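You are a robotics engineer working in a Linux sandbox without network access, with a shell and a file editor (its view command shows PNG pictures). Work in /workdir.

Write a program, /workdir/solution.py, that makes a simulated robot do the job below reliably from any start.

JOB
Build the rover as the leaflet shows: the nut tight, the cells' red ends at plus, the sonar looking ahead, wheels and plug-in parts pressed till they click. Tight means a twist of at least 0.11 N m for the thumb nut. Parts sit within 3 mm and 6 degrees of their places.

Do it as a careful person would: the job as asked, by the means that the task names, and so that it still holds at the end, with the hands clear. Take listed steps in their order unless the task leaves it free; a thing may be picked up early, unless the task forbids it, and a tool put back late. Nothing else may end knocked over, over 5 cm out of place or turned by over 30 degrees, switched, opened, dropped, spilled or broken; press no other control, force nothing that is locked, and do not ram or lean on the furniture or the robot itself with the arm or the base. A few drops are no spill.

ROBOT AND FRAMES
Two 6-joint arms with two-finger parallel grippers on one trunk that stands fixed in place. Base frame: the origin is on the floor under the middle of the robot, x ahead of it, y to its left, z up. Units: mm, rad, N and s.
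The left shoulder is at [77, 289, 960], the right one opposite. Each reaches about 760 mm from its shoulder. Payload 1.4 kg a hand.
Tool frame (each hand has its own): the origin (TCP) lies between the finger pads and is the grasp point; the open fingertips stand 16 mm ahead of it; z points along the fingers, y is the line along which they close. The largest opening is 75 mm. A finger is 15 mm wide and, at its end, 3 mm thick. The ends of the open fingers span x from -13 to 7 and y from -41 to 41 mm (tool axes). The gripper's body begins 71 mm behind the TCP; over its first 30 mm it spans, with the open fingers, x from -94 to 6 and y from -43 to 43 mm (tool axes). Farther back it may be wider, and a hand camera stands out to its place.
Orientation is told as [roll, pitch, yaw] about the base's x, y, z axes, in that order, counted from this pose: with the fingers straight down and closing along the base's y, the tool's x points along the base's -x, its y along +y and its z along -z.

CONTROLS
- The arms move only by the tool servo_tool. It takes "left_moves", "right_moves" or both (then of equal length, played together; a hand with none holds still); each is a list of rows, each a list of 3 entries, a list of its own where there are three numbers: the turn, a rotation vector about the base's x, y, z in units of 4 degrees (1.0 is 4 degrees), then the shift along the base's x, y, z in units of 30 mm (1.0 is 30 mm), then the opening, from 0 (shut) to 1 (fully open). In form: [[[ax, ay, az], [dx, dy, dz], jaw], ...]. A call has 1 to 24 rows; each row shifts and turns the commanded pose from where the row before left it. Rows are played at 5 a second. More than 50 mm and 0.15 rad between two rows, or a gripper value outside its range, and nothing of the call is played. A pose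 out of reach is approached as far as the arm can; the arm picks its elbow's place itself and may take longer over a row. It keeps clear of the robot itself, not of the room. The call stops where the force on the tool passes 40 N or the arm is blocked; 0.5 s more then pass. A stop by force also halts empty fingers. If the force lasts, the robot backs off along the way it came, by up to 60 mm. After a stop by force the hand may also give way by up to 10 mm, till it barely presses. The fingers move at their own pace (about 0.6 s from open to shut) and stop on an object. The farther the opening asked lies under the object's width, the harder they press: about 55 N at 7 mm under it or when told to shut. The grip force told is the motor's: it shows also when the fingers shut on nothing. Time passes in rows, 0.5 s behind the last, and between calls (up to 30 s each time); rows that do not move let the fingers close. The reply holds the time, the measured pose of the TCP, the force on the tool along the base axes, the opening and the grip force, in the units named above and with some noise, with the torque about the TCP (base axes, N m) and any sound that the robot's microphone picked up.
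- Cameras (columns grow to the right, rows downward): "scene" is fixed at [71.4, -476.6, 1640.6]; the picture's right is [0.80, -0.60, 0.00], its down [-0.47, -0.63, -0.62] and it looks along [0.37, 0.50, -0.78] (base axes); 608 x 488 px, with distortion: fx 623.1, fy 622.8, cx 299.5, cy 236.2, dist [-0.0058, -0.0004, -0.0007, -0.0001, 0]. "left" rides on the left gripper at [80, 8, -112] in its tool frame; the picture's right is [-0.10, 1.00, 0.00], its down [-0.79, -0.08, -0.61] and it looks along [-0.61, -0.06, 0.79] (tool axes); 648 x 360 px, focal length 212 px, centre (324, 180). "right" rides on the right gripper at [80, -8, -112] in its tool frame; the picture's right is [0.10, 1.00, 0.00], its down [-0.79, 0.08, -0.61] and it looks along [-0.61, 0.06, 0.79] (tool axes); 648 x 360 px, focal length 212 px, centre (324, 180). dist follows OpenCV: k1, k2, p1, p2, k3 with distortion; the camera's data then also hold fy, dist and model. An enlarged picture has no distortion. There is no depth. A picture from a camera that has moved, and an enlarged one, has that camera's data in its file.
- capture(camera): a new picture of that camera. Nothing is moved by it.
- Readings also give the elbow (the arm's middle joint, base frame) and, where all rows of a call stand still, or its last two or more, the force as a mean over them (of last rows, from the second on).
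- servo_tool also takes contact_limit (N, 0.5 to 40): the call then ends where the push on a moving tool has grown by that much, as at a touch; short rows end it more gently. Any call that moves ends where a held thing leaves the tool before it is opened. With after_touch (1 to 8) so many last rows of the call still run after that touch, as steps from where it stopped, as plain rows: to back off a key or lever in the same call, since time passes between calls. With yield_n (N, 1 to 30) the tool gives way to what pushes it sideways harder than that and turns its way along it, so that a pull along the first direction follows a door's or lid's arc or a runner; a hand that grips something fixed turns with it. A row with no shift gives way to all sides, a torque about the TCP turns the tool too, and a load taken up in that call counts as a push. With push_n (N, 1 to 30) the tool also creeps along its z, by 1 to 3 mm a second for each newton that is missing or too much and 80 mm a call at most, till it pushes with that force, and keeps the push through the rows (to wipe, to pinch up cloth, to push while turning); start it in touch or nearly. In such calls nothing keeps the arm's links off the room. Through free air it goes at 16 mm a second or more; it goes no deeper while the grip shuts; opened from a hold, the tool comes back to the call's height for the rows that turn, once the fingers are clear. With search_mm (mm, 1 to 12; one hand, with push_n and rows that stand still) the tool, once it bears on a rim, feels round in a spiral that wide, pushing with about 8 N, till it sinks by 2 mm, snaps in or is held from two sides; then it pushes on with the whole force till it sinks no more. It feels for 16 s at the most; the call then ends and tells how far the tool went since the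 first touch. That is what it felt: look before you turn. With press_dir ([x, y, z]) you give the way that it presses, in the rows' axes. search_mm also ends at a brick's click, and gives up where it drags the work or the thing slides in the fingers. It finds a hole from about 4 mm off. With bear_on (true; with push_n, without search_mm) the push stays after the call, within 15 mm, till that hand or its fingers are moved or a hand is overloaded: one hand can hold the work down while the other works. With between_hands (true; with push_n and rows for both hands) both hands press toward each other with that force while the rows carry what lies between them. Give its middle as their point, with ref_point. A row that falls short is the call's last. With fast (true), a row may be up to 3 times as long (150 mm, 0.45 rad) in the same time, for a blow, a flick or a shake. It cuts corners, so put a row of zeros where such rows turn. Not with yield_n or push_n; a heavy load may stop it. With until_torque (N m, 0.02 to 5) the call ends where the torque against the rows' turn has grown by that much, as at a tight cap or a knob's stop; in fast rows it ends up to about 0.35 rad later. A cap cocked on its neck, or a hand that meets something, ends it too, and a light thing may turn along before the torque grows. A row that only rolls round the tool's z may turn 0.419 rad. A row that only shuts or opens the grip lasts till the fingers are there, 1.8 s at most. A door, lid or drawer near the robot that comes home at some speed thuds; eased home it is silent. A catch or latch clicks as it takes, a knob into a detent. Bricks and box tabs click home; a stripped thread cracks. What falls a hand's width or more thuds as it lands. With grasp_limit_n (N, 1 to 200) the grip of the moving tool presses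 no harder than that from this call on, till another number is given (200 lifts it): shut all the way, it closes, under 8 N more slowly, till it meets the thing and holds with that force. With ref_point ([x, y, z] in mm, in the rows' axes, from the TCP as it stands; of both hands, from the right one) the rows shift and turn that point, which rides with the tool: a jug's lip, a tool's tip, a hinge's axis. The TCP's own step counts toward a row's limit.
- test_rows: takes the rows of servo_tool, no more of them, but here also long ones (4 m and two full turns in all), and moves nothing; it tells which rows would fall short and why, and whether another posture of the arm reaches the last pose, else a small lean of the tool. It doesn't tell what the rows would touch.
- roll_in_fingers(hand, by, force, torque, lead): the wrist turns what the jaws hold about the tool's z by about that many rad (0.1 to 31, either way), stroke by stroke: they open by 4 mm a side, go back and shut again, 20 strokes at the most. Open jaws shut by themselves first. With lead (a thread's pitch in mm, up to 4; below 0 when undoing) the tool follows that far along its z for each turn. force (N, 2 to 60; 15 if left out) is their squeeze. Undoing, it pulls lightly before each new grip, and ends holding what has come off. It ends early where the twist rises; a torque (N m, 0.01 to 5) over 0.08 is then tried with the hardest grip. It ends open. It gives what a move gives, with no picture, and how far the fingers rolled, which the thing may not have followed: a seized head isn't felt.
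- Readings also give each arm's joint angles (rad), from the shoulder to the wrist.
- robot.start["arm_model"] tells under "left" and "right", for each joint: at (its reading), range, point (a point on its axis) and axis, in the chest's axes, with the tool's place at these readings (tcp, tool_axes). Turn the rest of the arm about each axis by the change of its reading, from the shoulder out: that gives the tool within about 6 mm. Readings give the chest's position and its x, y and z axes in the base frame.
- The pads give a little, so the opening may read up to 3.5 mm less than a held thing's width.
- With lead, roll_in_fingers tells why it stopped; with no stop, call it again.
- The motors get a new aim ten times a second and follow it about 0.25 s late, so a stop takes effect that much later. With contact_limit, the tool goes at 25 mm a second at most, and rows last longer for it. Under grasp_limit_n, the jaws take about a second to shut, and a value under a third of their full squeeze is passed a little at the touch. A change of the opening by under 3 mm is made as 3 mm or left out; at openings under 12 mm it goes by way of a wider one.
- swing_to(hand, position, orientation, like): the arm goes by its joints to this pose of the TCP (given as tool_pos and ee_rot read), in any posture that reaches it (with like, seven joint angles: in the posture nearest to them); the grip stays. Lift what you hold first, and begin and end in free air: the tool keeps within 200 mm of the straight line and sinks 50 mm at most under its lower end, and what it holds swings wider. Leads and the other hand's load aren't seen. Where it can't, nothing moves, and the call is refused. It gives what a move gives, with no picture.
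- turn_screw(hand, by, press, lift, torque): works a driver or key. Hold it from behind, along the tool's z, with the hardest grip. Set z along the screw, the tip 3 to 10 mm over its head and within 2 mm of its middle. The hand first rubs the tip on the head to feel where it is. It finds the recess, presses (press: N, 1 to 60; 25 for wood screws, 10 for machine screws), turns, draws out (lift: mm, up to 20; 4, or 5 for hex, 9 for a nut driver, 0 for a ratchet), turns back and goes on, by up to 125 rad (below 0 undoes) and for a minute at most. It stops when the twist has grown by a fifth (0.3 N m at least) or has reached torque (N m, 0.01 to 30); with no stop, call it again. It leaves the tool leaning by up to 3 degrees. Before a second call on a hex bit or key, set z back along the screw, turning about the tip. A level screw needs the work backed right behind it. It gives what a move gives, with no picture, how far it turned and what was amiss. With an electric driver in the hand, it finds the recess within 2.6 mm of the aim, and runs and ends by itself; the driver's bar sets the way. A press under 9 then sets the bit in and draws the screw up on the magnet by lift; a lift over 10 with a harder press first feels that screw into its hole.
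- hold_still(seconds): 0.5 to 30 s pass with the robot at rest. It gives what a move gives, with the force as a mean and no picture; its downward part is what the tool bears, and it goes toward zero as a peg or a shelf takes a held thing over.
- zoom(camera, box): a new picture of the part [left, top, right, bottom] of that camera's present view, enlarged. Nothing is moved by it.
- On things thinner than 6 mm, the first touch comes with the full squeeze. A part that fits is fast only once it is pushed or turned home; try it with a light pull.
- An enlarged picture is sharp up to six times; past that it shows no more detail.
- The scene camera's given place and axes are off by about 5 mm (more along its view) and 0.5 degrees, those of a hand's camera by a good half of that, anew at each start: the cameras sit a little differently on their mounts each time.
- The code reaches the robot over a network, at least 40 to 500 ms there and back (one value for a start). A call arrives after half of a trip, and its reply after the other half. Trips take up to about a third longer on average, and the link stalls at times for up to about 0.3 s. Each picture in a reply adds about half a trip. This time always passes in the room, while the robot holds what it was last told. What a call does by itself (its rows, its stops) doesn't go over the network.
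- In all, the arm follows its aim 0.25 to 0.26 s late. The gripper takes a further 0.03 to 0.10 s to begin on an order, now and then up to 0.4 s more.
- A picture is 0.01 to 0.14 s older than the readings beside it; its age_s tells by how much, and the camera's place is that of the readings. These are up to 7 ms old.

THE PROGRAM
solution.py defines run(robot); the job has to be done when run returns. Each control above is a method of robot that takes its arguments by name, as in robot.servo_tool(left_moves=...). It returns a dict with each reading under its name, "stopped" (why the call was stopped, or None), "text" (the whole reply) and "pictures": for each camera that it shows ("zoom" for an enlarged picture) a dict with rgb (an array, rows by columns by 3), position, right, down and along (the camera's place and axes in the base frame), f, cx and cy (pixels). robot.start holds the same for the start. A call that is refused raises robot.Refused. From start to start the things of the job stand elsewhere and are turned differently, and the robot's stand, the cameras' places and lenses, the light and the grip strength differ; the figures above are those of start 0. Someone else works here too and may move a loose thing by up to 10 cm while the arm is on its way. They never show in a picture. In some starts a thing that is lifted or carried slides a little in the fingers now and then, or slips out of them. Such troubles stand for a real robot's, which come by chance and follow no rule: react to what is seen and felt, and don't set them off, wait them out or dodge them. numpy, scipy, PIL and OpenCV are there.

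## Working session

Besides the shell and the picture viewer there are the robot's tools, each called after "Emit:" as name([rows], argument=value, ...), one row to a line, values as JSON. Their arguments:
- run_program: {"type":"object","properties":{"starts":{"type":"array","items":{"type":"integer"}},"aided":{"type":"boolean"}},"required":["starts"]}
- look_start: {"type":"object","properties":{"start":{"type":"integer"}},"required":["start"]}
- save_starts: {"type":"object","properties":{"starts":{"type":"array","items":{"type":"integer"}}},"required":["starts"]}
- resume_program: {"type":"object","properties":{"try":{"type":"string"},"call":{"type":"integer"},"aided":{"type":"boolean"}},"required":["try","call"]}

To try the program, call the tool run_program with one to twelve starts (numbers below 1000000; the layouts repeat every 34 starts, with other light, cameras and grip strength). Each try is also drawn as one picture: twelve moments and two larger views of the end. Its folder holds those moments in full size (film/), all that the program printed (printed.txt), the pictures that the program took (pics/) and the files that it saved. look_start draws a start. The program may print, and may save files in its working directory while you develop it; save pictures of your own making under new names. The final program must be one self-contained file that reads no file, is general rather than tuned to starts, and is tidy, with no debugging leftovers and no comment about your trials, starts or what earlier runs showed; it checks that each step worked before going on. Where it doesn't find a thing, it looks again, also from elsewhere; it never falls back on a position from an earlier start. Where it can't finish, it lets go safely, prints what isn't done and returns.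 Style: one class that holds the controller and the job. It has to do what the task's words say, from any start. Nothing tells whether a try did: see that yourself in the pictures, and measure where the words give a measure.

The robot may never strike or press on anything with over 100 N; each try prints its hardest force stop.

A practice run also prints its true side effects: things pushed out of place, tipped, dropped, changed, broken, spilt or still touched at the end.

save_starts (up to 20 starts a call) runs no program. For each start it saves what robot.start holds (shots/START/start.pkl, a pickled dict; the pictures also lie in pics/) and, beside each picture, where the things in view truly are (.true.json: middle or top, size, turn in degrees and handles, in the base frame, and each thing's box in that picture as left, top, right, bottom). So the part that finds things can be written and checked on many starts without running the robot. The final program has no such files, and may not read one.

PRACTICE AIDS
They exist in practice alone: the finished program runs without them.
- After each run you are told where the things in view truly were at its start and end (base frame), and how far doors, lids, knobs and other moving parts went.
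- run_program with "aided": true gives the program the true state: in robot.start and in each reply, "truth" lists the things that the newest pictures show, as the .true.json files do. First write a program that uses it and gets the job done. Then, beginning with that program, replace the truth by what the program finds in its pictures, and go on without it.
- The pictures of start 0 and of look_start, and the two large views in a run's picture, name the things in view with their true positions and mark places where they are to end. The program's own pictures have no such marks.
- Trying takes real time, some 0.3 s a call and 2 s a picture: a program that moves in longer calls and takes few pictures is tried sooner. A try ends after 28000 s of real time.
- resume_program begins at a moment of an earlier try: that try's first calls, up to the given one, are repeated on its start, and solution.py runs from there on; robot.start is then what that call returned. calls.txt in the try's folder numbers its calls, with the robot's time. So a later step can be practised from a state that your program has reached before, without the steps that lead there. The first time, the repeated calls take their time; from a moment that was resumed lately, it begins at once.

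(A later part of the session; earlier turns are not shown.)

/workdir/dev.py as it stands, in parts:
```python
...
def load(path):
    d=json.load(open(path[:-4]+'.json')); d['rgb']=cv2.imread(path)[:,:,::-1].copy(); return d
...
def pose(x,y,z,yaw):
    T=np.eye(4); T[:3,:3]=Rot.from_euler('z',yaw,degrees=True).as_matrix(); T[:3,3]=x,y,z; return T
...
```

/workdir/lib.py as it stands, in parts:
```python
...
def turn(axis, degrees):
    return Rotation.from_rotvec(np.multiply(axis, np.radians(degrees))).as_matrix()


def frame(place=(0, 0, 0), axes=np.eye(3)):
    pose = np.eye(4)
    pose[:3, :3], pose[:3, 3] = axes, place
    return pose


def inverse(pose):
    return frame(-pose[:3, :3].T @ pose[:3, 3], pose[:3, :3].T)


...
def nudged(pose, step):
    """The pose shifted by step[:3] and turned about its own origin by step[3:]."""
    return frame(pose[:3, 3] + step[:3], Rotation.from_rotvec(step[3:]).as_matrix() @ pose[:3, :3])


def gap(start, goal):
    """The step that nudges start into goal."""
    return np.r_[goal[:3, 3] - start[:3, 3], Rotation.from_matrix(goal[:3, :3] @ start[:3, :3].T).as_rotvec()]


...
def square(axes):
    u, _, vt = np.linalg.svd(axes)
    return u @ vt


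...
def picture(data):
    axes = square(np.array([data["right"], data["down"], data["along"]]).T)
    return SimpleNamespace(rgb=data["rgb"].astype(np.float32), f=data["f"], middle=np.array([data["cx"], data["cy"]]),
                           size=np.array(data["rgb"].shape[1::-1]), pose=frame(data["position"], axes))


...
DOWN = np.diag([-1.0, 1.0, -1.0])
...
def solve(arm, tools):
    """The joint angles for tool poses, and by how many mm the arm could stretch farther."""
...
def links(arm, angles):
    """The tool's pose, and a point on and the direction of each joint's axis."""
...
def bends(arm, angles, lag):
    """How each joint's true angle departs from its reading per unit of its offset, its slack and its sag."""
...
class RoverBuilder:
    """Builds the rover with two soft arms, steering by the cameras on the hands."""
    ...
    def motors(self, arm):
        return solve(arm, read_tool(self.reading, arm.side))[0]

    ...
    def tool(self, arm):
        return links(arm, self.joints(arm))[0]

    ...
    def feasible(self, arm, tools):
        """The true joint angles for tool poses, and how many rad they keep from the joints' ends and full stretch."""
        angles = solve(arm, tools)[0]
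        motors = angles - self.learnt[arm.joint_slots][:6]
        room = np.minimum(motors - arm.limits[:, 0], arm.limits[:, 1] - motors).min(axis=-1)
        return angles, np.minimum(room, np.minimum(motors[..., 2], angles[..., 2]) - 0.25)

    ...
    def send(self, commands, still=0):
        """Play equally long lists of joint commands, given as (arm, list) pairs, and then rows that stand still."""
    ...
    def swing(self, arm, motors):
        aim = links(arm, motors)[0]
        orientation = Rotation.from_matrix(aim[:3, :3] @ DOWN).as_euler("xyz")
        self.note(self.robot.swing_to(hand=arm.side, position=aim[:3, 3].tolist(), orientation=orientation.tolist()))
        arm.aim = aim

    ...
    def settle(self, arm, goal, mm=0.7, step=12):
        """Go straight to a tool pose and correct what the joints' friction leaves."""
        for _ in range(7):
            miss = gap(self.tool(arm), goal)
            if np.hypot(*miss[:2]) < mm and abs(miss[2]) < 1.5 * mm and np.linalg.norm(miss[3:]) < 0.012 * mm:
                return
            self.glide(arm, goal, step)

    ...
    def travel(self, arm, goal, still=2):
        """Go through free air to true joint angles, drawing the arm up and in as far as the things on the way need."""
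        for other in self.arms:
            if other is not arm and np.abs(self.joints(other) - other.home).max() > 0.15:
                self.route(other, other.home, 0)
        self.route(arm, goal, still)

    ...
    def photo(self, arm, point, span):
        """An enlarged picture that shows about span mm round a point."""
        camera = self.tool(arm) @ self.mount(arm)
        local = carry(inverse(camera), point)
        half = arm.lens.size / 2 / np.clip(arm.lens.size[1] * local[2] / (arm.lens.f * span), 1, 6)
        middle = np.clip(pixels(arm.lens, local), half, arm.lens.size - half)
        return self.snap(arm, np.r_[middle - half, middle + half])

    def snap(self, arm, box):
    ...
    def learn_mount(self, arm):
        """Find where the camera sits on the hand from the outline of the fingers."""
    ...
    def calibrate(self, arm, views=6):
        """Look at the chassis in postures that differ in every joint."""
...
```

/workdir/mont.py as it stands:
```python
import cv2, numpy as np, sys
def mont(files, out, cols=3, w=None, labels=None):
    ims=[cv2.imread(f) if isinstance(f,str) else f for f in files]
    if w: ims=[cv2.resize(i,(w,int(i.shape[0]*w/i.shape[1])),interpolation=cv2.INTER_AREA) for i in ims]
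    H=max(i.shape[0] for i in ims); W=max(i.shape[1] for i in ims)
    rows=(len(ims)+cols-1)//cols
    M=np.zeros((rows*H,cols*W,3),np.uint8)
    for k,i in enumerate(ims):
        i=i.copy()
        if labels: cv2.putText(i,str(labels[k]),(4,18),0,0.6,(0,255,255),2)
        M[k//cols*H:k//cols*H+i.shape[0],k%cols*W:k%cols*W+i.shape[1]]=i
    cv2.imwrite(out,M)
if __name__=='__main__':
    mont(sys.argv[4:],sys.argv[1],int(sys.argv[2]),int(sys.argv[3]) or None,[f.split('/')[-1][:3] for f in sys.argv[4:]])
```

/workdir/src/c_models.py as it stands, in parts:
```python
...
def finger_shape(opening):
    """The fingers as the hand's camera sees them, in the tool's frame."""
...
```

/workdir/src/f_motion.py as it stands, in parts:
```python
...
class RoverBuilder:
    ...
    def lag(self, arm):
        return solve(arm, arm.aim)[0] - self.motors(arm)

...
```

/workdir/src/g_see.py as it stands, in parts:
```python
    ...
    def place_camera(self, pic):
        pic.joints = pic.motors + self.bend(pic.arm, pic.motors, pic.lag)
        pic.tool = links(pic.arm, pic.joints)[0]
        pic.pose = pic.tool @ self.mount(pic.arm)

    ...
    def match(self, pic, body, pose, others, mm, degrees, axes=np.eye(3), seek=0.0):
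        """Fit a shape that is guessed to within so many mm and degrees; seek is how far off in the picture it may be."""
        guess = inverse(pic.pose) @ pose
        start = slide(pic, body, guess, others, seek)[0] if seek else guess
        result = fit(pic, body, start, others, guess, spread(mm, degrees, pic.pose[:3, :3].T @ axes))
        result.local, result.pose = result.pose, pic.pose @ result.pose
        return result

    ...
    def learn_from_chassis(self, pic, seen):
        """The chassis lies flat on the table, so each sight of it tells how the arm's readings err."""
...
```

```bash
cd /workdir && cat > devbot.py <<'E'
from lib import *
import pickle,time
np.set_printoptions(precision=2,suppress=True,linewidth=200)
def slim(pic):
    d=dict(vars(pic)); d['rgb']=pic.rgb.astype(np.uint8); d['arm']=pic.arm.side; d.pop('slopes',0); d['fingers']=None; return d
E
cat > solution.py <<'E'
import sys; sys.path.insert(0,'/workdir')
from devbot import *
def run(robot):
    t0=time.process_time(); b=RoverBuilder(robot); truth=robot.start['truth']; log=dict(truth=truth,survey=[],parts=[])
    ch=[t for t in truth if t['name']=='rover chassis'][0]
    b.chassis=frame((*ch['centre'][:2],740),turn(Z,ch['yaw'])); b.learnt[40:]=*b.chassis[:3,3],np.radians(ch['yaw'])
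    b.ground[:]=100; b.ground[220:]=330
    for arm in b.arms: b.swing(arm,b.motors(arm))
    for arm in b.arms:
        sg=np.sign(arm.root[1])
        b.travel(arm,solve(arm,frame((290,sg*170,1030),DOWN))[0],3)
        print('mount',b.learn_mount(arm),b.learnt[arm.mount_slots]); 
        print('cal',b.calibrate(arm),b.learnt[40:],b.learnt[arm.joint_slots]*1e3,b.learnt[arm.mount_slots],np.sqrt(np.diag(b.doubt))[40:],b.reading['clock'])
        for x,z,tilt in((290,1030,0),(330,1080,30)):
            T=frame((x,sg*170,z),turn(Y,-tilt)@DOWN); print(b.feasible(arm,T))
            b.travel(arm,solve(arm,T)[0],3)
            for box in ([0,0,340,189],[308,0,648,189]): log['survey'].append(slim(b.snap(arm,box)))
            for t in truth:
                P=np.array(t['centre'])
                if P[1]*sg>-60 and (P[0]>480)==(tilt>0): log['parts'].append((t,slim(b.photo(arm,P,110))))
        errs=[]
        for k in range(6):
            T=frame((330+20*k,sg*(170+k%2*9),900-k%3*7),turn(Z,3*k)@DOWN)
            if k==0: b.travel(arm,solve(arm,T)[0],0)
            c=b.reading['clock']; b.settle(arm,T,0.5); print('settle',gap(b.tool(arm),T)*[1,1,1,57,57,57],b.reading['clock']-c,arm.lags.ravel()*1e3)
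    log['learnt']=b.learnt; log['chassis']=b.chassis; pickle.dump(log,open('log.pkl','wb')); print('truth',ch['centre'],ch['yaw'],np.degrees(b.learnt[43]),'cpu',time.process_time()-t0)
E
```

```text
(no output)
```

Emit:
run_program(starts=[13], aided=true)

```text
start 13: the program ran to its end; ended at 211 s after 146 calls; force stops 0; side effects: none; picture: runs/011_start13/film.png
truly, at the start (base frame, mm): rover chassis middle [383.0, -10.0, 766.0], turned -90.0 degrees; gear motor middle [365.0, 206.0, 750.0], turned -78.0 degrees; gear motor middle [273.0, -162.0, 750.0], turned -106.0 degrees; motor clamp middle [306.0, 298.0, 746.0], turned -66.0 degrees; rover wheel middle [499.0, 259.0, 768.0], turned 179.0 degrees; round cell middle [456.0, 220.0, 755.0], turned -91.0 degrees; line sensor middle [353.0, -149.0, 747.0], turned -5.0 degrees; rover wheel middle [497.0, 179.0, 768.0], turned 179.0 degrees; round cell middle [416.0, 221.0, 755.0], turned -91.0 degrees; line sensor middle [503.0, -251.0, 747.0], turned -3.0 degrees; thumb nut middle [512.0, 105.0, 747.0], turned 53.0 degrees; rover controller middle [413.0, 81.0, 748.0], turned -90.0 degrees; radio module middle [215.0, -73.0, 748.0], turned -67.0 degrees; sonar module middle [405.0, -157.0, 750.0], turned 74.0 degrees; tail lamp middle [477.0, -151.0, 748.0], turned 95.0 degrees; small propeller middle [255.0, 595.0, 746.0], turned -86.0 degrees
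truly, at the end (base frame, mm): rover chassis middle [383.0, -10.0, 766.0], turned -90.0 degrees; gear motor middle [365.0, 206.0, 750.0], turned -78.0 degrees; motor clamp middle [306.0, 298.0, 746.0], turned -66.0 degrees; rover wheel middle [499.0, 259.0, 768.0], turned 179.0 degrees; round cell middle [456.0, 220.0, 755.0], turned -91.0 degrees; line sensor middle [353.0, -149.0, 747.0], turned -5.0 degrees; rover wheel middle [497.0, 179.0, 768.0], turned 179.0 degrees; round cell middle [416.0, 221.0, 755.0], turned -91.0 degrees; line sensor middle [503.0, -251.0, 747.0], turned -3.0 degrees; thumb nut middle [512.0, 105.0, 747.0], turned 53.0 degrees; rover controller middle [413.0, 81.0, 748.0], turned -90.0 degrees; sonar module middle [405.0, -157.0, 750.0], turned 74.0 degrees; tail lamp middle [477.0, -151.0, 748.0], turned 95.0 degrees; small propeller middle [255.0, 595.0, 746.0], turned -86.0 degrees; small propeller middle [307.0, 595.0, 746.0], turned -89.0 degrees; leaflet middle [648.0, -39.0, 873.0], turned -90.0 degrees
2.65 -1.93 -0.05  0.   -0.01 -0.  ] [14.96 15.77  2.31  0.05] 29.0
(array([-0.44,  0.14,  1.24,  1.76,  0.  , -0.44]), np.float64(-0.02502290475393143))
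(array([-0.52, -0.11,  1.32,  1.47,  0.25, -0.46]), np.float64(0.2689033635577407))
settle [ 1.69 -0.69  1.47 -0.09 -0.34 -0.15] 10.0 [ -7.49  11.42 -42.    19.    -6.87  -7.1    5.81  27.49 -18.    41.     8.33   6.15]
settle [ 1.15 -0.63  1.56 -0.02 -0.23 -0.13] 10.199999999999996 [ -6.76   9.98 -42.    19.    -3.84  -8.39   3.33  25.68 -18.    41.     8.06   6.15]
settle [ 2.05 -0.25  1.54 -0.13 -0.34  0.06] 10.100000000000009 [ -8.41   7.49 -42.    19.    -4.01  -9.69   1.83  24.96 -18.    41.     8.01   5.27]
settle [ 3.28 -0.88  4.29 -0.22 -0.44  0.03] 10.399999999999991 [ -9.53   6.92 -42.    19.    -4.49  -9.62   2.83  30.71 -18.    41.     7.46   5.27]
settle [ 3.94 -1.37  5.79 -0.23 -0.65 -0.14] 10.400000000000006 [ -8.54   6.75 -42.    19.    -3.82  -3.26   2.93  34.79 -18.    41.     6.93   6.71]
settle [ 3.19 -1.46  4.43 -0.19 -0.51 -0.1 ] 10.299999999999997 [ -8.5    8.63 -42.    19.    -7.05  -6.01   3.42  34.86 -18.    41.     6.93   7.02]
mount True [-0.16 -1.31 -3.84 -0.   -0.    0.  ]
cal True [388.92 -19.18 744.55  -1.59] [ -7.59   1.82 -13.14  13.9  -36.61 -96.06  -3.04  -1.27  -0.09  -0.17   0.32  -0.49  31.9   70.9 ] [ 0.1  -1.29 -3.75 -0.    0.    0.  ] [0.93 1.2  1.43 0.  ] 149.5
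(array([0.44, 0.14, 1.24, 1.77, 0.  , 0.44]), np.float64(0.024510601983326996))
(array([ 0.52, -0.11,  1.32,  1.47, -0.25,  0.46]), np.float64(0.3184807200613329))
settle [-0.25  0.01 -0.46 -0.17  0.12 -0.  ] 7.200000000000017 [ -5.82 -18.3  -14.48  -3.24 -11.92 -14.21   1.37  18.49   9.99  12.79   8.49   7.45]
settle [-0.66  0.57 -0.04 -0.11  0.02  0.12] 10.199999999999989 [ -3.8  -23.56 -12.94  -8.07  -5.5   -9.54   2.61  17.7   13.13   8.34   4.8    8.38]
settle [ 0.31 -0.04 -0.06 -0.08 -0.03  0.06] 3.0 [ -3.8  -23.56 -18.6   -8.07  -4.52 -14.42   7.82  17.23  13.13  12.7    3.29   8.38]
settle [-0.08 -1.09 -0.85 -0.05  0.25 -0.18] 10.400000000000006 [ -4.78 -25.61  -8.65  -4.41  -1.02 -10.43   6.17  18.6   10.05   3.85   3.05  10.85]
settle [ 0.14  0.1  -0.33  0.06 -0.13 -0.01] 5.800000000000011 [ -5.05 -28.51 -10.56 -10.93  -0.88 -10.24   4.92  19.1   18.67   4.68   3.05  11.55]
settle [ 0.34 -0.25  0.08  0.    0.05 -0.07] 10.099999999999994 [ -7.29 -28.71 -14.78 -11.52  -0.51 -11.15   4.86  23.73   9.22   5.44   3.73   6.38]
truth [383.0, -10.0, 766.0] -90.0 -90.84666675135261 cpu 3.5699308590000003
```

```bash
cd /workdir; cat runs/011*/printed.txt
```

```text
mount True [-2.77 -1.68 -0.14  0.   -0.   -0.  ]
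cal True [390.99 -12.6  740.78  -1.58] [  4.35  -7.56  11.85 -36.02 -16.29 -24.09  -2.95  -0.75  -0.37  -0.68  -0.64  -0.62  42.    26.59] [-2.65 -1.93 -0.05  0.   -0.01 -0.  ] [14.96 15.77  2.31  0.05] 29.0
(array([-0.44,  0.14,  1.24,  1.76,  0.  , -0.44]), np.float64(-0.02502290475393143))
(array([-0.52, -0.11,  1.32,  1.47,  0.25, -0.46]), np.float64(0.2689033635577407))
settle [ 1.69 -0.69  1.47 -0.09 -0.34 -0.15] 10.0 [ -7.49  11.42 -42.    19.    -6.87  -7.1    5.81  27.49 -18.    41.     8.33   6.15]
settle [ 1.15 -0.63  1.56 -0.02 -0.23 -0.13] 10.199999999999996 [ -6.76   9.98 -42.    19.    -3.84  -8.39   3.33  25.68 -18.    41.     8.06   6.15]
settle [ 2.05 -0.25  1.54 -0.13 -0.34  0.06] 10.100000000000009 [ -8.41   7.49 -42.    19.    -4.01  -9.69   1.83  24.96 -18.    41.     8.01   5.27]
settle [ 3.28 -0.88  4.29 -0.22 -0.44  0.03] 10.399999999999991 [ -9.53   6.92 -42.    19.    -4.49  -9.62   2.83  30.71 -18.    41.     7.46   5.27]
settle [ 3.94 -1.37  5.79 -0.23 -0.65 -0.14] 10.400000000000006 [ -8.54   6.75 -42.    19.    -3.82  -3.26   2.93  34.79 -18.    41.     6.93   6.71]
settle [ 3.19 -1.46  4.43 -0.19 -0.51 -0.1 ] 10.299999999999997 [ -8.5    8.63 -42.    19.    -7.05  -6.01   3.42  34.86 -18.    41.     6.93   7.02]
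mount True [-0.16 -1.31 -3.84 -0.   -0.    0.  ]
cal True [388.92 -19.18 744.55  -1.59] [ -7.59   1.82 -13.14  13.9  -36.61 -96.06  -3.04  -1.27  -0.09  -0.17   0.32  -0.49  31.9   70.9 ] [ 0.1  -1.29 -3.75 -0.    0.    0.  ] [0.93 1.2  1.43 0.  ] 149.5
(array([0.44, 0.14, 1.24, 1.77, 0.  , 0.44]), np.float64(0.024510601983326996))
(array([ 0.52, -0.11,  1.32,  1.47, -0.25,  0.46]), np.float64(0.3184807200613329))
settle [-0.25  0.01 -0.46 -0.17  0.12 -0.  ] 7.200000000000017 [ -5.82 -18.3  -14.48  -3.24 -11.92 -14.21   1.37  18.49   9.99  12.79   8.49   7.45]
settle [-0.66  0.57 -0.04 -0.11  0.02  0.12] 10.199999999999989 [ -3.8  -23.56 -12.94  -8.07  -5.5   -9.54   2.61  17.7   13.13   8.34   4.8    8.38]
settle [ 0.31 -0.04 -0.06 -0.08 -0.03  0.06] 3.0 [ -3.8  -23.56 -18.6   -8.07  -4.52 -14.42   7.82  17.23  13.13  12.7    3.29   8.38]
settle [-0.08 -1.09 -0.85 -0.05  0.25 -0.18] 10.400000000000006 [ -4.78 -25.61  -8.65  -4.41  -1.02 -10.43   6.17  18.6   10.05   3.85   3.05  10.85]
settle [ 0.14  0.1  -0.33  0.06 -0.13 -0.01] 5.800000000000011 [ -5.05 -28.51 -10.56 -10.93  -0.88 -10.24   4.92  19.1   18.67   4.68   3.05  11.55]
settle [ 0.34 -0.25  0.08  0.    0.05 -0.07] 10.099999999999994 [ -7.29 -28.71 -14.78 -11.52  -0.51 -11.15   4.86  23.73   9.22   5.44   3.73   6.38]
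truth [383.0, -10.0, 766.0] -90.0 -90.84666675135261 cpu 3.5699308590000003
```

```bash
cd /workdir && cat > solution.py <<'E'
import sys; sys.path.insert(0,'/workdir')
from devbot import *
def run(robot):
    b=RoverBuilder(robot); log=[]
    q0=[np.array([sg*0.1,0.55,1.5,1.0,0.1,0.3]) for sg in(1,-1)]
    for arm,q in zip(b.arms,q0): b.swing(arm,q)
    def go(d,still):
        b.send([(arm,[q+d]) for arm,q in zip(b.arms,q0)],still)
        log.append((b.reading['clock'],d,[b.motors(a)-q for a,q in zip(b.arms,q0)],[np.array(b.reading[a.side+'_joint angles']) for a in b.arms]))
    go(-0.04,2)
    for d in list(np.arange(-0.04,0.08,0.002))+list(np.arange(0.08,-0.04,-0.002)): go(d,1)
    for d in (0.0,0.01,0.02,0.025,0.03,-0.02,-0.025,-0.03):
        go(d,0)
        for k in range(3): go(d,0)
    pickle.dump(log,open('log.pkl','wb'))
    arm=b.arms[0]
    b.send([(arm,[np.array([0.1,0.2,1.2,1.7,0,0])])],2); print(b.lag(arm),b.reading['text'][:200])
    for p in (1.74,1.76,1.78,1.80,1.85,1.7,1.6): b.send([(arm,[np.array([0.1,0.2,1.2,p,0,0])])],2); print(p,b.lag(arm)*1e3,b.reading['text'].split('clock')[0])
E
cat runs/011*/calls.txt | sed -n 14,34p | cut -c1-200
```

```text
14 25.8 s servo_tool
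15 26.1 s zoom
16 29.0 s servo_tool
17 29.3 s zoom
18 35.0 s servo_tool
19 36.3 s servo_tool
20 36.6 s zoom
21 37.0 s zoom
22 37.5 s zoom
23 38.0 s zoom
24 38.4 s zoom
25 38.8 s zoom
26 39.2 s zoom
27 39.7 s zoom
28 40.1 s zoom
29 42.7 s servo_tool
30 43.0 s zoom
31 43.5 s zoom
32 44.0 s zoom
33 44.4 s zoom
34 44.9 s zoom
```

Emit:
run_program(starts=[13,2])

```text
start 13: the program ran to its end; ended at 195 s after 163 calls; force stops 0; side effects: none; picture: runs/012_start13/film.png
truly, at the start (base frame, mm): rover chassis middle [383.0, -10.0, 766.0], turned -90.0 degrees; gear motor middle [365.0, 206.0, 750.0], turned -78.0 degrees; gear motor middle [273.0, -162.0, 750.0], turned -106.0 degrees; motor clamp middle [306.0, 298.0, 746.0], turned -66.0 degrees; rover wheel middle [499.0, 259.0, 768.0], turned 179.0 degrees; round cell middle [456.0, 220.0, 755.0], turned -91.0 degrees; line sensor middle [353.0, -149.0, 747.0], turned -5.0 degrees; rover wheel middle [497.0, 179.0, 768.0], turned 179.0 degrees; round cell middle [416.0, 221.0, 755.0], turned -91.0 degrees; line sensor middle [503.0, -251.0, 747.0], turned -3.0 degrees; thumb nut middle [512.0, 105.0, 747.0], turned 53.0 degrees; rover controller middle [413.0, 81.0, 748.0], turned -90.0 degrees; radio module middle [215.0, -73.0, 748.0], turned -67.0 degrees; sonar module middle [405.0, -157.0, 750.0], turned 74.0 degrees; tail lamp middle [477.0, -151.0, 748.0], turned 95.0 degrees; small propeller middle [255.0, 595.0, 746.0], turned -86.0 degrees
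truly, at the end (base frame, mm): rover chassis middle [383.0, -10.0, 766.0], turned -90.0 degrees; gear motor middle [365.0, 206.0, 750.0], turned -78.0 degrees; motor clamp middle [306.0, 298.0, 746.0], turned -66.0 degrees; rover wheel middle [499.0, 259.0, 768.0], turned 179.0 degrees; round cell middle [456.0, 220.0, 755.0], turned -91.0 degrees; line sensor middle [353.0, -149.0, 747.0], turned -5.0 degrees; rover wheel middle [497.0, 179.0, 768.0], turned 179.0 degrees; round cell middle [416.0, 221.0, 755.0], turned -91.0 degrees; line sensor middle [503.0, -251.0, 747.0], turned -3.0 degrees; thumb nut middle [512.0, 105.0, 747.0], turned 53.0 degrees; rover controller middle [413.0, 81.0, 748.0], turned -90.0 degrees; sonar module middle [405.0, -157.0, 750.0], turned 74.0 degrees; tail lamp middle [477.0, -151.0, 748.0], turned 95.0 degrees; wheel rest middle [463.0, 220.0, 747.0], turned -91.0 degrees; leaflet middle [648.0, -39.0, 873.0], turned -90.0 degrees; small propeller middle [359.0, 595.0, 746.0], turned -95.0 degrees
[ 0.01 -0.   -0.03  0.02 -0.01 -0.01] clock: 185.5
left_tool_pos: [344.1, 328.7, 1013.2]
left_ee_rot: [0.01, -0.031, 0.086]
left_wrist_force: [-1.2, -0.1, -0.3]
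left_mean force: [-0.45, -0.41, -0.75]
left_moment: [0.02, 0.0, -0.03]
left_w
1.74 [  3.55   1.26 -23.31  13.5   -9.04  -5.45] 
1.76 [  3.39   1.52 -23.06  18.99  -7.12  -5.61] 
1.78 [  3.17   2.26 -23.46  19.63  -5.23  -5.83] 
1.8 [  3.11   1.16 -22.16  37.44  -5.25  -5.88] 
1.85 [  3.14   2.66 -23.94  89.72  -5.23  -5.86] 
1.7 [  3.06   2.55 -28.1   78.02  -8.44  -5.92] 
1.6 [  2.21   0.57 -31.68  84.58  -8.69  -6.66]

start 2: the program ran to its end; ended at 160 s after 163 calls; force stops 0; side effects: none; picture: runs/012_start2/film.png
truly, at the start (base frame, mm): rover chassis middle [505.0, 75.0, 766.0], turned -92.0 degrees; gear motor middle [341.0, 243.0, 750.0], turned -95.0 degrees; gear motor middle [391.0, -98.0, 750.0], turned -116.0 degrees; motor clamp middle [486.0, 464.0, 746.0], turned -35.0 degrees; rover wheel middle [538.0, 331.0, 768.0], turned 174.0 degrees; round cell middle [493.0, 295.0, 755.0], turned -96.0 degrees; line sensor middle [330.0, -93.0, 747.0], turned -11.0 degrees; rover wheel middle [530.0, 251.0, 768.0], turned 174.0 degrees; round cell middle [453.0, 299.0, 755.0], turned -96.0 degrees; line sensor middle [308.0, -171.0, 747.0], turned -102.0 degrees; thumb nut middle [543.0, 181.0, 747.0], turned -108.0 degrees; rover controller middle [671.0, -197.0, 748.0], turned 175.0 degrees; radio module middle [491.0, -316.0, 748.0], turned 84.0 degrees; sonar module middle [371.0, -194.0, 750.0], turned 63.0 degrees; tail lamp middle [470.0, -104.0, 748.0], turned 56.0 degrees; small propeller middle [355.0, 695.0, 746.0], turned -86.0 degrees
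truly, at the end (base frame, mm): rover chassis middle [505.0, 75.0, 766.0], turned -92.0 degrees; gear motor middle [341.0, 243.0, 750.0], turned -95.0 degrees; gear motor middle [391.0, -98.0, 750.0], turned -116.0 degrees; motor clamp middle [486.0, 464.0, 746.0], turned -35.0 degrees; rover wheel middle [538.0, 331.0, 768.0], turned 174.0 degrees; line sensor middle [330.0, -93.0, 747.0], turned -11.0 degrees; line sensor middle [308.0, -171.0, 747.0], turned -102.0 degrees; rover controller middle [671.0, -197.0, 748.0], turned 175.0 degrees; radio module middle [491.0, -316.0, 748.0], turned 84.0 degrees; sonar module middle [371.0, -194.0, 750.0], turned 63.0 degrees; tail lamp middle [470.0, -104.0, 748.0], turned 56.0 degrees; wheel rest middle [499.0, 295.0, 747.0], turned -96.0 degrees
[ 0.01 -0.   -0.03  0.02 -0.01 -0.01] clock: 152.3
left_tool_pos: [344.5, 327.7, 1011.7]
left_ee_rot: [0.009, -0.028, 0.086]
left_wrist_force: [0.2, 0.0, -1.2]
left_mean force: [-0.47, -0.19, -0.61]
left_moment: [0.01, 0.0, -0.01]
left_wi
1.74 [  7.93  -4.27 -26.77  15.47  -9.04  -3.07] 
1.76 [  6.    -4.04 -22.39  13.87  -7.15  -5.  ] 
1.78 [  7.03  -4.45 -21.31  17.2   -8.19  -3.97] 
1.8 [  7.03  -4.51 -20.84  36.79  -8.19  -3.97] 
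1.85 [  6.54  -4.97 -19.87  86.28  -7.21  -4.46] 
1.7 [  7.3   -3.73 -23.2   76.36  -6.75  -2.69] 
1.6 [  7.01  -3.89 -29.05  81.37  -6.62  -1.96]
```

```bash
cd /workdir && cat runs/012*/printed.txt; cat > plot.py <<'E'
import cv2,numpy as np
def plot(series,w=480,h=300,title=''):
    im=np.full((h,w,3),255,np.uint8); A=np.vstack(series); lo,hi=A.min(0),A.max(0)+1e-9
    f=lambda s:np.c_[30+(s[:,0]-lo[0])/(hi[0]-lo[0])*(w-40),h-20-(s[:,1]-lo[1])/(hi[1]-lo[1])*(h-40)].astype(np.int32)
    for s,c in zip(series,[(255,0,0),(0,0,255),(0,150,0),(0,150,200),(150,0,150),(0,0,0)]*5):
        cv2.polylines(im,[f(s)],False,c,1,cv2.LINE_AA)
        for p in f(s): cv2.circle(im,tuple(map(int,p)),2,c,-1)
    cv2.putText(im,'%s x %.1f..%.1f y %.1f..%.1f'%(title,lo[0],hi[0],lo[1],hi[1]),(5,12),0,0.45,(0,0,0),1); return im
E
python3 - <<'E'
import pickle,numpy as np,glob
from plot import plot
from mont import mont
np.set_printoptions(precision=1,suppress=True,linewidth=200)
ims=[]
for f in sorted(glob.glob('runs/012*/log.pkl')):
    L=pickle.load(open(f,'rb')); d=np.array([l[1] for l in L])*1e3; q=np.array([l[2] for l in L])*1e3
    for j in range(6): ims.append(plot([np.c_[q[1:121,a,j],d[1:121]-q[1:121,a,j]] for a in(0,1)],title='j%d'%(j+1)))
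for l in L[121:]: print(l[0],l[1]*1e3,np.array(l[2]).ravel()*1e3)
mont(ims,'tmp/a.png',3)
E
```

```text
[ 0.01 -0.   -0.03  0.02 -0.01 -0.01] clock: 185.5
left_tool_pos: [344.1, 328.7, 1013.2]
left_ee_rot: [0.01, -0.031, 0.086]
left_wrist_force: [-1.2, -0.1, -0.3]
left_mean force: [-0.45, -0.41, -0.75]
left_moment: [0.02, 0.0, -0.03]
left_w
1.74 [  3.55   1.26 -23.31  13.5   -9.04  -5.45] 
1.76 [  3.39   1.52 -23.06  18.99  -7.12  -5.61] 
1.78 [  3.17   2.26 -23.46  19.63  -5.23  -5.83] 
1.8 [  3.11   1.16 -22.16  37.44  -5.25  -5.88] 
1.85 [  3.14   2.66 -23.94  89.72  -5.23  -5.86] 
1.7 [  3.06   2.55 -28.1   78.02  -8.44  -5.92] 
1.6 [  2.21   0.57 -31.68  84.58  -8.69  -6.66] 
[ 0.01 -0.   -0.03  0.02 -0.01 -0.01] clock: 152.3
left_tool_pos: [344.5, 327.7, 1011.7]
left_ee_rot: [0.009, -0.028, 0.086]
left_wrist_force: [0.2, 0.0, -1.2]
left_mean force: [-0.47, -0.19, -0.61]
left_moment: [0.01, 0.0, -0.01]
left_wi
1.74 [  7.93  -4.27 -26.77  15.47  -9.04  -3.07] 
1.76 [  6.    -4.04 -22.39  13.87  -7.15  -5.  ] 
1.78 [  7.03  -4.45 -21.31  17.2   -8.19  -3.97] 
1.8 [  7.03  -4.51 -20.84  36.79  -8.19  -3.97] 
1.85 [  6.54  -4.97 -19.87  86.28  -7.21  -4.46] 
1.7 [  7.3   -3.73 -23.2   76.36  -6.75  -2.69] 
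1.6 [  7.01  -3.89 -29.05  81.37  -6.62  -1.96] 
125.2 0.0 [ -5.8 -10.5  -2.1 -15.6 -15.3 -14.   -1.9 -12.6 -12.9 -13.7 -14.9  -9.4]
126.0 0.0 [ -5.1 -11.8   4.1 -14.8 -10.8 -11.   -0.2 -10.9 -12.9  -9.1 -13.5  -4.4]
126.8 0.0 [ -5.1 -11.9   4.8 -15.4 -10.8 -11.   -0.2 -11.1 -12.2  -9.7 -13.5  -4.4]
127.6 0.0 [ -5.1 -11.9   4.8 -15.4 -10.8 -11.   -0.  -11.3 -11.4 -10.3 -13.5  -4.2]
128.4 10.0 [ 1.8 -9.8  3.4 -1.5 -0.7 -2.3  3.1 -9.5  0.6 -1.5  0.5 -1.1]
129.2 10.0 [  4.  -10.8   5.2   2.4   0.6  -1.    3.9  -9.8   2.4  -0.6   2.3  -0.2]
130.0 10.0 [  4.3 -10.6   5.4   2.1   0.6  -0.8   4.3  -9.8   2.7  -0.6   1.3   0.2]
130.8 10.0 [  4.3 -10.9   5.9   1.8   0.6  -0.7   4.5  -8.9   1.9   0.5   1.7  -1.5]
131.6 20.0 [15.6 -6.6 18.2  9.   7.6  9.2 14.4  2.4  9.7  9.   7.9  5. ]
132.4 20.0 [15.6 -6.2 19.2  9.1  7.9 13.3 14.4  2.9  9.6 10.2  8.3  7.1]
133.2 20.0 [15.7 -4.7 17.5 11.2  8.5 13.4 14.6  2.7 10.4  9.6  8.3  7.3]
134.0 20.0 [15.9 -4.9 17.3 11.5  8.5 13.7 14.6  2.4 10.9  9.4  8.3  7.3]
134.8 25.0 [20.4  3.  19.3 18.3 11.8 14.4 18.9  3.6 15.7 12.6  8.9 15.8]
135.6 25.0 [20.4  4.  18.  20.5 12.4 14.5 19.2  5.5 14.6 15.7 10.2 15.1]
136.4 25.0 [20.7  3.9 18.6 20.  12.4 14.8 19.4  5.3 15.4 15.1 10.2 15.3]
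137.2 25.0 [20.8  3.6 19.2 19.8 12.4 14.8 19.4  5.2 16.  14.5 10.2 15.3]
138.0 30.0 [22.7  9.3 22.8 22.9 16.4 22.  22.6  7.7 27.8 15.7 17.3 15.8]
138.8 30.0 [24.6 11.7 21.1 24.2 17.1 20.9 25.  12.3 25.8 19.4 17.2 16.2]
139.6 30.0 [24.9 11.6 21.7 23.7 17.1 21.2 25.2 12.5 26.  19.1 17.2 16.5]
140.4 30.0 [24.9 11.8 21.9 23.3 17.1 21.2 25.1 12.3 26.1 19.1 19.4 18.5]
141.3 -20.0 [-19.9   5.8  -2.8 -10.8  -5.6  -7.3 -17.4  -2.4   3.9 -10.1 -10.1  -6.9]
142.2 -20.0 [-18.7   5.6  -6.4 -10.9  -8.7 -10.3 -17.8  -2.6   1.4 -15.4 -11.8 -14.5]
142.9 -20.0 [-18.8   5.8  -7.1 -10.4  -8.6 -10.3 -17.7  -2.3   0.9 -15.2 -11.8 -14.5]
143.7 -20.0 [-18.6   4.6  -5.9 -12.4  -9.2 -10.2 -17.7  -2.1   0.2 -14.6 -11.8 -14.5]
144.5 -25.0 [-20.    4.7  -9.7 -15.4 -16.  -16.  -17.9  -5.   -1.  -17.8 -16.2 -13. ]
145.3 -25.0 [-20.5   4.1  -9.8 -16.5 -16.4 -17.6 -18.   -5.6  -1.2 -18.9 -16.8 -13.2]
146.1 -25.0 [-20.8   3.9 -10.8 -15.2 -16.3 -17.9 -18.3  -5.4  -1.9 -18.4 -16.7 -13.4]
146.9 -25.0 [-21.1   4.  -11.5 -14.7 -16.3 -18.1 -19.   -5.4  -3.2 -17.  -16.6 -14.1]
147.9 -30.0 [-28.2  -0.5 -18.9 -15.1 -18.4 -22.6 -24.   -7.4 -13.8 -19.6 -20.9 -16.7]
148.7 -30.0 [-28.2  -1.7 -17.7 -17.1 -18.9 -22.8 -24.4 -11.3 -15.1 -19.2 -22.2 -17.3]
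149.5 -30.0 [-28.5  -1.6 -18.4 -16.5 -18.9 -23.  -24.3 -12.1 -13.8 -20.6 -22.5 -17.2]
150.3 -30.0 [-29.3  -1.7 -18.3 -16.8 -16.9 -23.8 -24.5 -11.9 -14.6 -20.  -22.5 -17.4]
```

View /workdir/tmp/a.png

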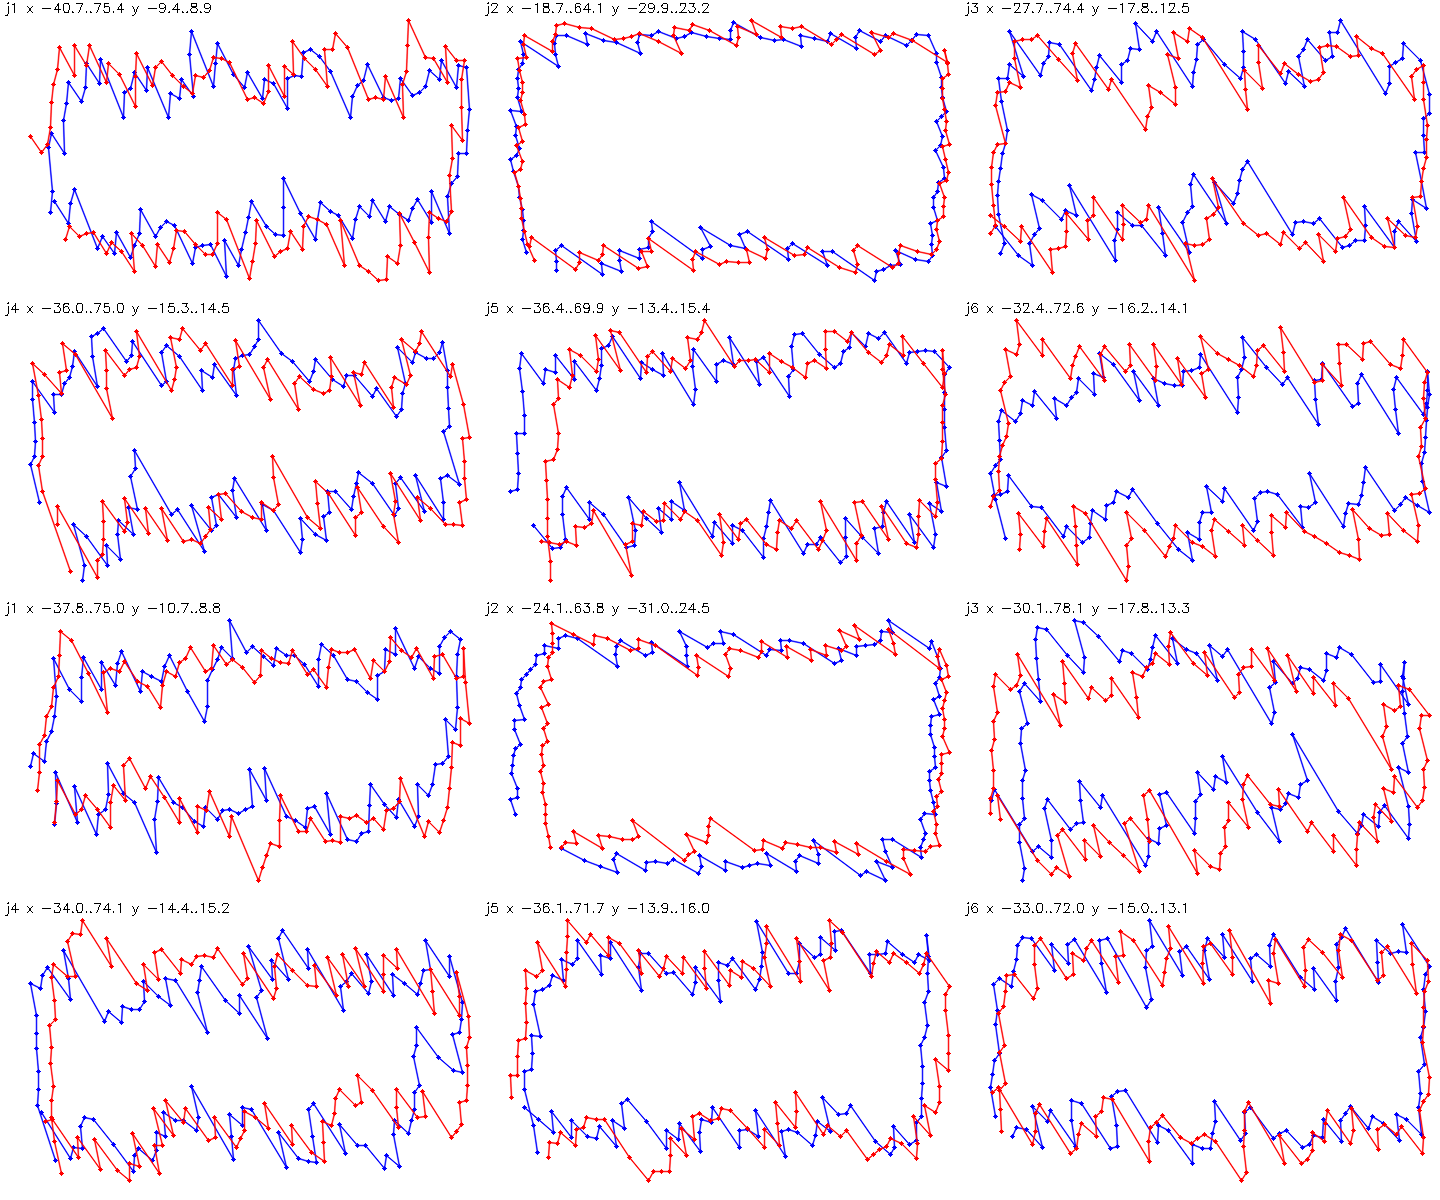

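```bash
cd /workdir && export OMP_NUM_THREADS=1
cat > t9.py <<'E'
from devbot import *
from scipy.optimize import least_squares
D=pickle.load(open('tmp/cal.pkl','rb'))
for s in (13,17):
    class R: start=pickle.load(open(f'shots/{s}/start.pkl','rb'))
    L=[e for e in pickle.load(open(f'runs/008_start{s}/log.pkl','rb')) if e['kind']=='chassis']
    E=[d for d in D if d[0]==s]
    for n in (6,18):
        b=RoverBuilder(R); W=E[0][2]; b.learnt[40:]=*W[:3,3],np.arctan2(W[1,0],W[0,0]); P=[]
        for arm in b.arms:
            for i,(e,d) in enumerate([(e,d) for e,d in zip(L,E) if d[1]==arm.side]):
                pic=picture(e['pic']); b.reading=e['r']; arm.aim=e['aim'][arm.side]; pic.arm,pic.motors,pic.lag=arm,b.motors(arm),b.lag(arm); b.place_camera(pic); pic.fingers=finger_shape(75)
                seen=b.match(pic,CHASSIS,pic.pose@d[6],[(pic.fingers,inverse(pic.pose)@pic.tool)],5,2); P.append((pic,seen))
                if i<n: b.learn_from_chassis(pic,seen)
        C=frame(b.learnt[40:43],turn(Z,np.degrees(b.learnt[43]))); r=[]
        for pic,seen in P: b.place_camera(pic); r.append(gap(C,pic.pose@seen.local)*[1,1,1,57,57,57])
        print(s,n,W[:3,3],b.learnt[40:],np.sqrt(np.diag(b.doubt))[40:],'rms',np.sqrt(np.mean(np.square(r),0)),np.mean([x.score for _,x in P]))
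        for arm in b.arms: print('   ',b.learnt[arm.joint_slots]*1e3,b.learnt[arm.mount_slots][:3])
E
python3 t9.py
```

```text
13 6 [383. -10. 740.] [386.33 -18.08 738.01  -1.58] [1.48 1.59 2.91 0.01] rms [1.03 0.57 0.72 0.27 0.16 0.16] 0.8916916343745255
    [-10.12  -4.    17.65 -51.79 -12.74 -37.12  -3.75  -1.08  -0.82  -0.83  -0.97  -0.08  17.34  45.95] [-2.25 -1.8  -1.2 ]
    [ -3.67   0.49   8.82  -9.8  -35.82 -91.75  -2.27  -0.5   -0.56  -0.77  -1.1   -1.43  -4.12  44.  ] [ 1.08 -1.17 -2.7 ]
13 18 [383. -10. 740.] [387.11 -18.82 740.6   -1.58] [0.65 0.71 1.27 0.  ] rms [0.6  0.6  0.69 0.21 0.13 0.13] 0.892306470368549
    [-10.13  -1.72   7.66 -45.56 -13.68 -36.31  -3.73  -0.2   -0.3   -0.51  -1.1   -0.85  14.71  42.82] [-2.32 -1.5  -2.44]
    [ -5.84  -1.43   0.38  -1.56 -38.39 -90.82  -2.66  -0.5    0.5   -0.58  -0.83  -0.88   3.55  71.49] [ 0.59 -1.55 -3.32]
17 6 [389.  -5. 740.] [388.34  -8.57 738.99  -1.66] [1.47 1.44 2.77 0.  ] rms [0.6  0.94 1.19 0.25 0.19 0.16] 0.8943302123468158
    [-16.4   -7.96  22.87 -39.    11.67  28.27  -3.16  -0.89  -0.14  -0.78  -1.53  -0.07  31.16  42.24] [-1.61 -0.43  2.19]
    [-15.82  -4.99  25.54  -8.51  -3.6   30.12  -2.12  -1.24  -0.09  -0.98  -1.33  -0.48  18.    54.61] [0.49 1.56 3.1 ]
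17 18 [389.  -5. 740.] [388.75  -9.11 739.38  -1.66] [0.61 0.7  1.31 0.  ] rms [0.55 0.62 0.71 0.19 0.13 0.14] 0.8944897667274943
    [-16.95  -5.37  20.26 -40.29  11.83  30.76  -3.41  -0.47  -0.66  -0.82  -1.5   -0.61  21.73  49.59] [-1.7  -0.33  1.63]
    [-18.04  -6.38  22.98   0.94  -3.19  30.02  -2.77  -1.18   0.12  -0.8   -1.3   -0.76  11.32  -3.52] [0.22 1.37 5.15]
```

```bash
cd /workdir && export OMP_NUM_THREADS=1 && cat > t10.py <<'E'
from devbot import *
from scipy.optimize import least_squares
import copy
D=pickle.load(open('tmp/cal.pkl','rb'))
for s in (13,17):
    class R: start=pickle.load(open(f'shots/{s}/start.pkl','rb'))
    L=[e for e in pickle.load(open(f'runs/008_start{s}/log.pkl','rb')) if e['kind']=='chassis']
    E=[d for d in D if d[0]==s]; b=RoverBuilder(R); W=E[0][2]
    for arm in b.arms:
        P=[]
        for i,(e,d) in enumerate([(e,d) for e,d in zip(L,E) if d[1]==arm.side]):
            pic=picture(e['pic']); b.reading=e['r']; arm.aim=e['aim'][arm.side]; pic.arm,pic.motors,pic.lag=arm,b.motors(arm),b.lag(arm); b.place_camera(pic); pic.fingers=finger_shape(75)
            seen=b.match(pic,CHASSIS,pic.pose@d[6],[(pic.fingers,inverse(pic.pose)@pic.tool)],5,2); P.append((pic.motors,pic.lag,seen.local))
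        Q=np.array([p[0] for p in P]); Bn=np.array([bends(arm,p[0],p[1]) for p in P]); C=np.array([p[2] for p in P])
        for mode in ('plain','gain','len','tilt','all'):
            def res(x):
                a=copy.copy(arm); a.lengths=arm.lengths+x[29:32]*(mode in('len','all'))
                T=links(a,Q+Bn@x[:14]*1e-3+(Q-Q.mean(0))*x[23:29]*1e-3*(mode in('gain','all')))[0]@nudged(arm.mount,x[14:20]*[1,1,1,1e-3,1e-3,1e-3])@C
                Wc=nudged(W,np.r_[x[20:22],x[32],x[33:35]*1e-3*(mode in('tilt','all')),x[22]*1e-3])
                return np.r_[np.ravel([gap(t,Wc)*[1,1,1,250,250,250] for t in T])*2,(x-np.r_[np.zeros(6),SLACK*1e3,36,45,np.zeros(21)])/np.r_[[60]*6,[1.5]*6,40,40,[3]*3,[5]*3,9,9,8,[20]*6,[3]*3,5,20,20]]
            o=least_squares(res,np.zeros(35)); r=o.fun[:-35].reshape(-1,6)/[1,1,1,4.36,4.36,4.36]/2; x=o.x
            print(s,arm.side,mode,'cost %.0f'%o.cost,r.std(0),'off',x[:6].round(),'sag',x[12:14].round(),'ch',x[[20,21,32,33,34]].round(1),'gain',x[23:29].round(),'len',x[29:32].round(1))
E
python3 t10.py
```

```text
13 left plain cost 64 [0.4  0.57 0.66 0.08 0.12 0.12] off [  6.  -2.  11. -47. -12. -33.] sag [14. 64.] ch [ 8.6 -2.7  0.3  0.   0. ] gain [0. 0. 0. 0. 0. 0.] len [0. 0. 0.]
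13 left gain cost 49 [0.37 0.43 0.62 0.09 0.07 0.11] off [  6.  -5.  11. -46. -12. -32.] sag [43. 59.] ch [ 8.8 -2.6 -0.4  0.   0. ] gain [ -9. -12.  -6.  -7. -10.   1.] len [0. 0. 0.]
13 left len cost 58 [0.36 0.46 0.64 0.08 0.11 0.12] off [  6.   1.   4. -42. -12. -33.] sag [ 1. 49.] ch [ 6.2 -0.3  2.6  0.   0. ] gain [ 0.  0. -0. -0.  0.  0.] len [-0.7 -3.8  0.1]
13 left tilt cost 29 [0.35 0.35 0.24 0.07 0.12 0.05] off [  5.   3.   7. -43. -24. -36.] sag [ 6. 19.] ch [ 5.9 -5.  -0.1 -7.7 11.7] gain [-0.  0. -0.  0. -0. -0.] len [-0. -0. -0.]
13 left all cost 16 [0.24 0.3  0.18 0.06 0.06 0.05] off [  6.   3.  -2. -29. -24. -35.] sag [35. 39.] ch [ 4.6 -3.4 -1.  -3.2 16.3] gain [ -3.  -1.   1.  -7. -11.  -0.] len [-0.8 -0.1 -0.1]
13 right plain cost 103 [0.55 0.69 0.81 0.15 0.12 0.15] off [  6.  -3.   3.  -3. -39. -94.] sag [ 5. 74.] ch [ 0.1 -5.5  0.7  0.   0. ] gain [0. 0. 0. 0. 0. 0.] len [0. 0. 0.]
13 right gain cost 88 [0.36 0.69 0.81 0.13 0.1  0.14] off [  5.  -5.  -6.   8. -40. -95.] sag [23. 74.] ch [ 0.9 -5.5  3.9  0.   0. ] gain [-2. -4. -3. -7.  4. -0.] len [0. 0. 0.]
13 right len cost 93 [0.4  0.64 0.82 0.14 0.1  0.15] off [  5.   6.  -6.  -1. -39. -95.] sag [-9. 64.] ch [-1.2 -6.8  3.   0.   0. ] gain [-0.  0.  0. -0. -0.  0.] len [-1.7 -2.7 -3. ]
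13 right tilt cost 37 [0.47 0.38 0.25 0.11 0.09 0.08] off [  6.   4.  -2.   9. -28. -91.] sag [9. 9.] ch [-3.6 -4.3  0.6  4.  16.9] gain [-0.  0. -0.  0.  0.  0.] len [0. 0. 0.]
13 right all cost 23 [0.3  0.35 0.17 0.07 0.07 0.07] off [  6.   7.  -8.  18. -27. -91.] sag [36. 37.] ch [-4.2 -4.7 -1.5  0.2 22.8] gain [ -0.  -2.  -2. -11.  -6.  -0.] len [-1.1  1.4 -1.2]
17 left plain cost 52 [0.28 0.51 0.57 0.11 0.12 0.1 ] off [  5.  -4.  21. -42.  13.  32.] sag [16. 63.] ch [ 6.6  3.6 -0.9  0.   0. ] gain [0. 0. 0. 0. 0. 0.] len [0. 0. 0.]
17 left gain cost 39 [0.29 0.34 0.54 0.11 0.07 0.09] off [  5. -12.  22. -36.  13.  31.] sag [44. 63.] ch [6.  3.9 0.1 0.  0. ] gain [ -4.  -9.  -7. -10.  -7.   0.] len [0. 0. 0.]
17 left len cost 46 [0.28 0.35 0.56 0.11 0.11 0.1 ] off [  5.   0.  12. -36.  13.  32.] sag [ 3. 50.] ch [4.5 5.5 2.1 0.  0. ] gain [-0.  0. -0.  0. -0.  0.] len [-0.8 -3.4 -1.2]
17 left tilt cost 26 [0.23 0.32 0.2  0.1  0.12 0.04] off [  6.   6.  16. -36.   3.  30.] sag [10. 17.] ch [ 4.1  2.2 -2.5 -3.8 13.1] gain [-0. -0.  0.  0. -0. -0.] len [ 0.  0. -0.]
17 left all cost 10 [0.19 0.19 0.19 0.06 0.04 0.04] off [  6.  -1.  10. -20.   3.  30.] sag [40. 41.] ch [ 1.7  4.1 -2.8  0.5 18.4] gain [  1.   1.  -1. -12. -10.  -0.] len [-0.9  0.1  0.3]
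17 right plain cost 111 [0.59 0.74 0.9  0.11 0.07 0.18] off [ 1. -4. 23. -1. -4. 27.] sag [  8. -24.] ch [-6.   2.  -1.6  0.   0. ] gain [0. 0. 0. 0. 0. 0.] len [0. 0. 0.]
17 right gain cost 95 [0.47 0.67 0.86 0.1  0.07 0.18] off [  1. -10.  16.  11.  -4.  27.] sag [23.  8.] ch [-5.9  1.9  2.7  0.   0. ] gain [-4. -0. -1. -6.  5.  1.] len [0. 0. 0.]
17 right len cost 97 [0.4  0.6  0.89 0.11 0.07 0.18] off [ 1. -5. 15.  9. -4. 27.] sag [  1. -32.] ch [-9.2 -0.5  5.2  0.   0. ] gain [-0.  0.  0.  0. -0.  0.] len [-0.7 -4.2 -2.7]
17 right tilt cost 31 [0.4  0.46 0.21 0.05 0.07 0.09] off [ 2. 16. 18.  1.  9. 33.] sag [ 3. -5.] ch [-10.9   3.3  -7.4   1.1  23.1] gain [ 0. -0.  0. -0. -0.  0.] len [ 0. -0.  0.]
17 right all cost 22 [0.3  0.41 0.19 0.04 0.04 0.08] off [ 2. 12. 12. 14.  9. 33.] sag [28. 27.] ch [-12.1   2.3  -4.4  -0.5  24.9] gain [-3. -0.  1. -6. -3.  0.] len [-0.8 -0.4 -1.3]
```

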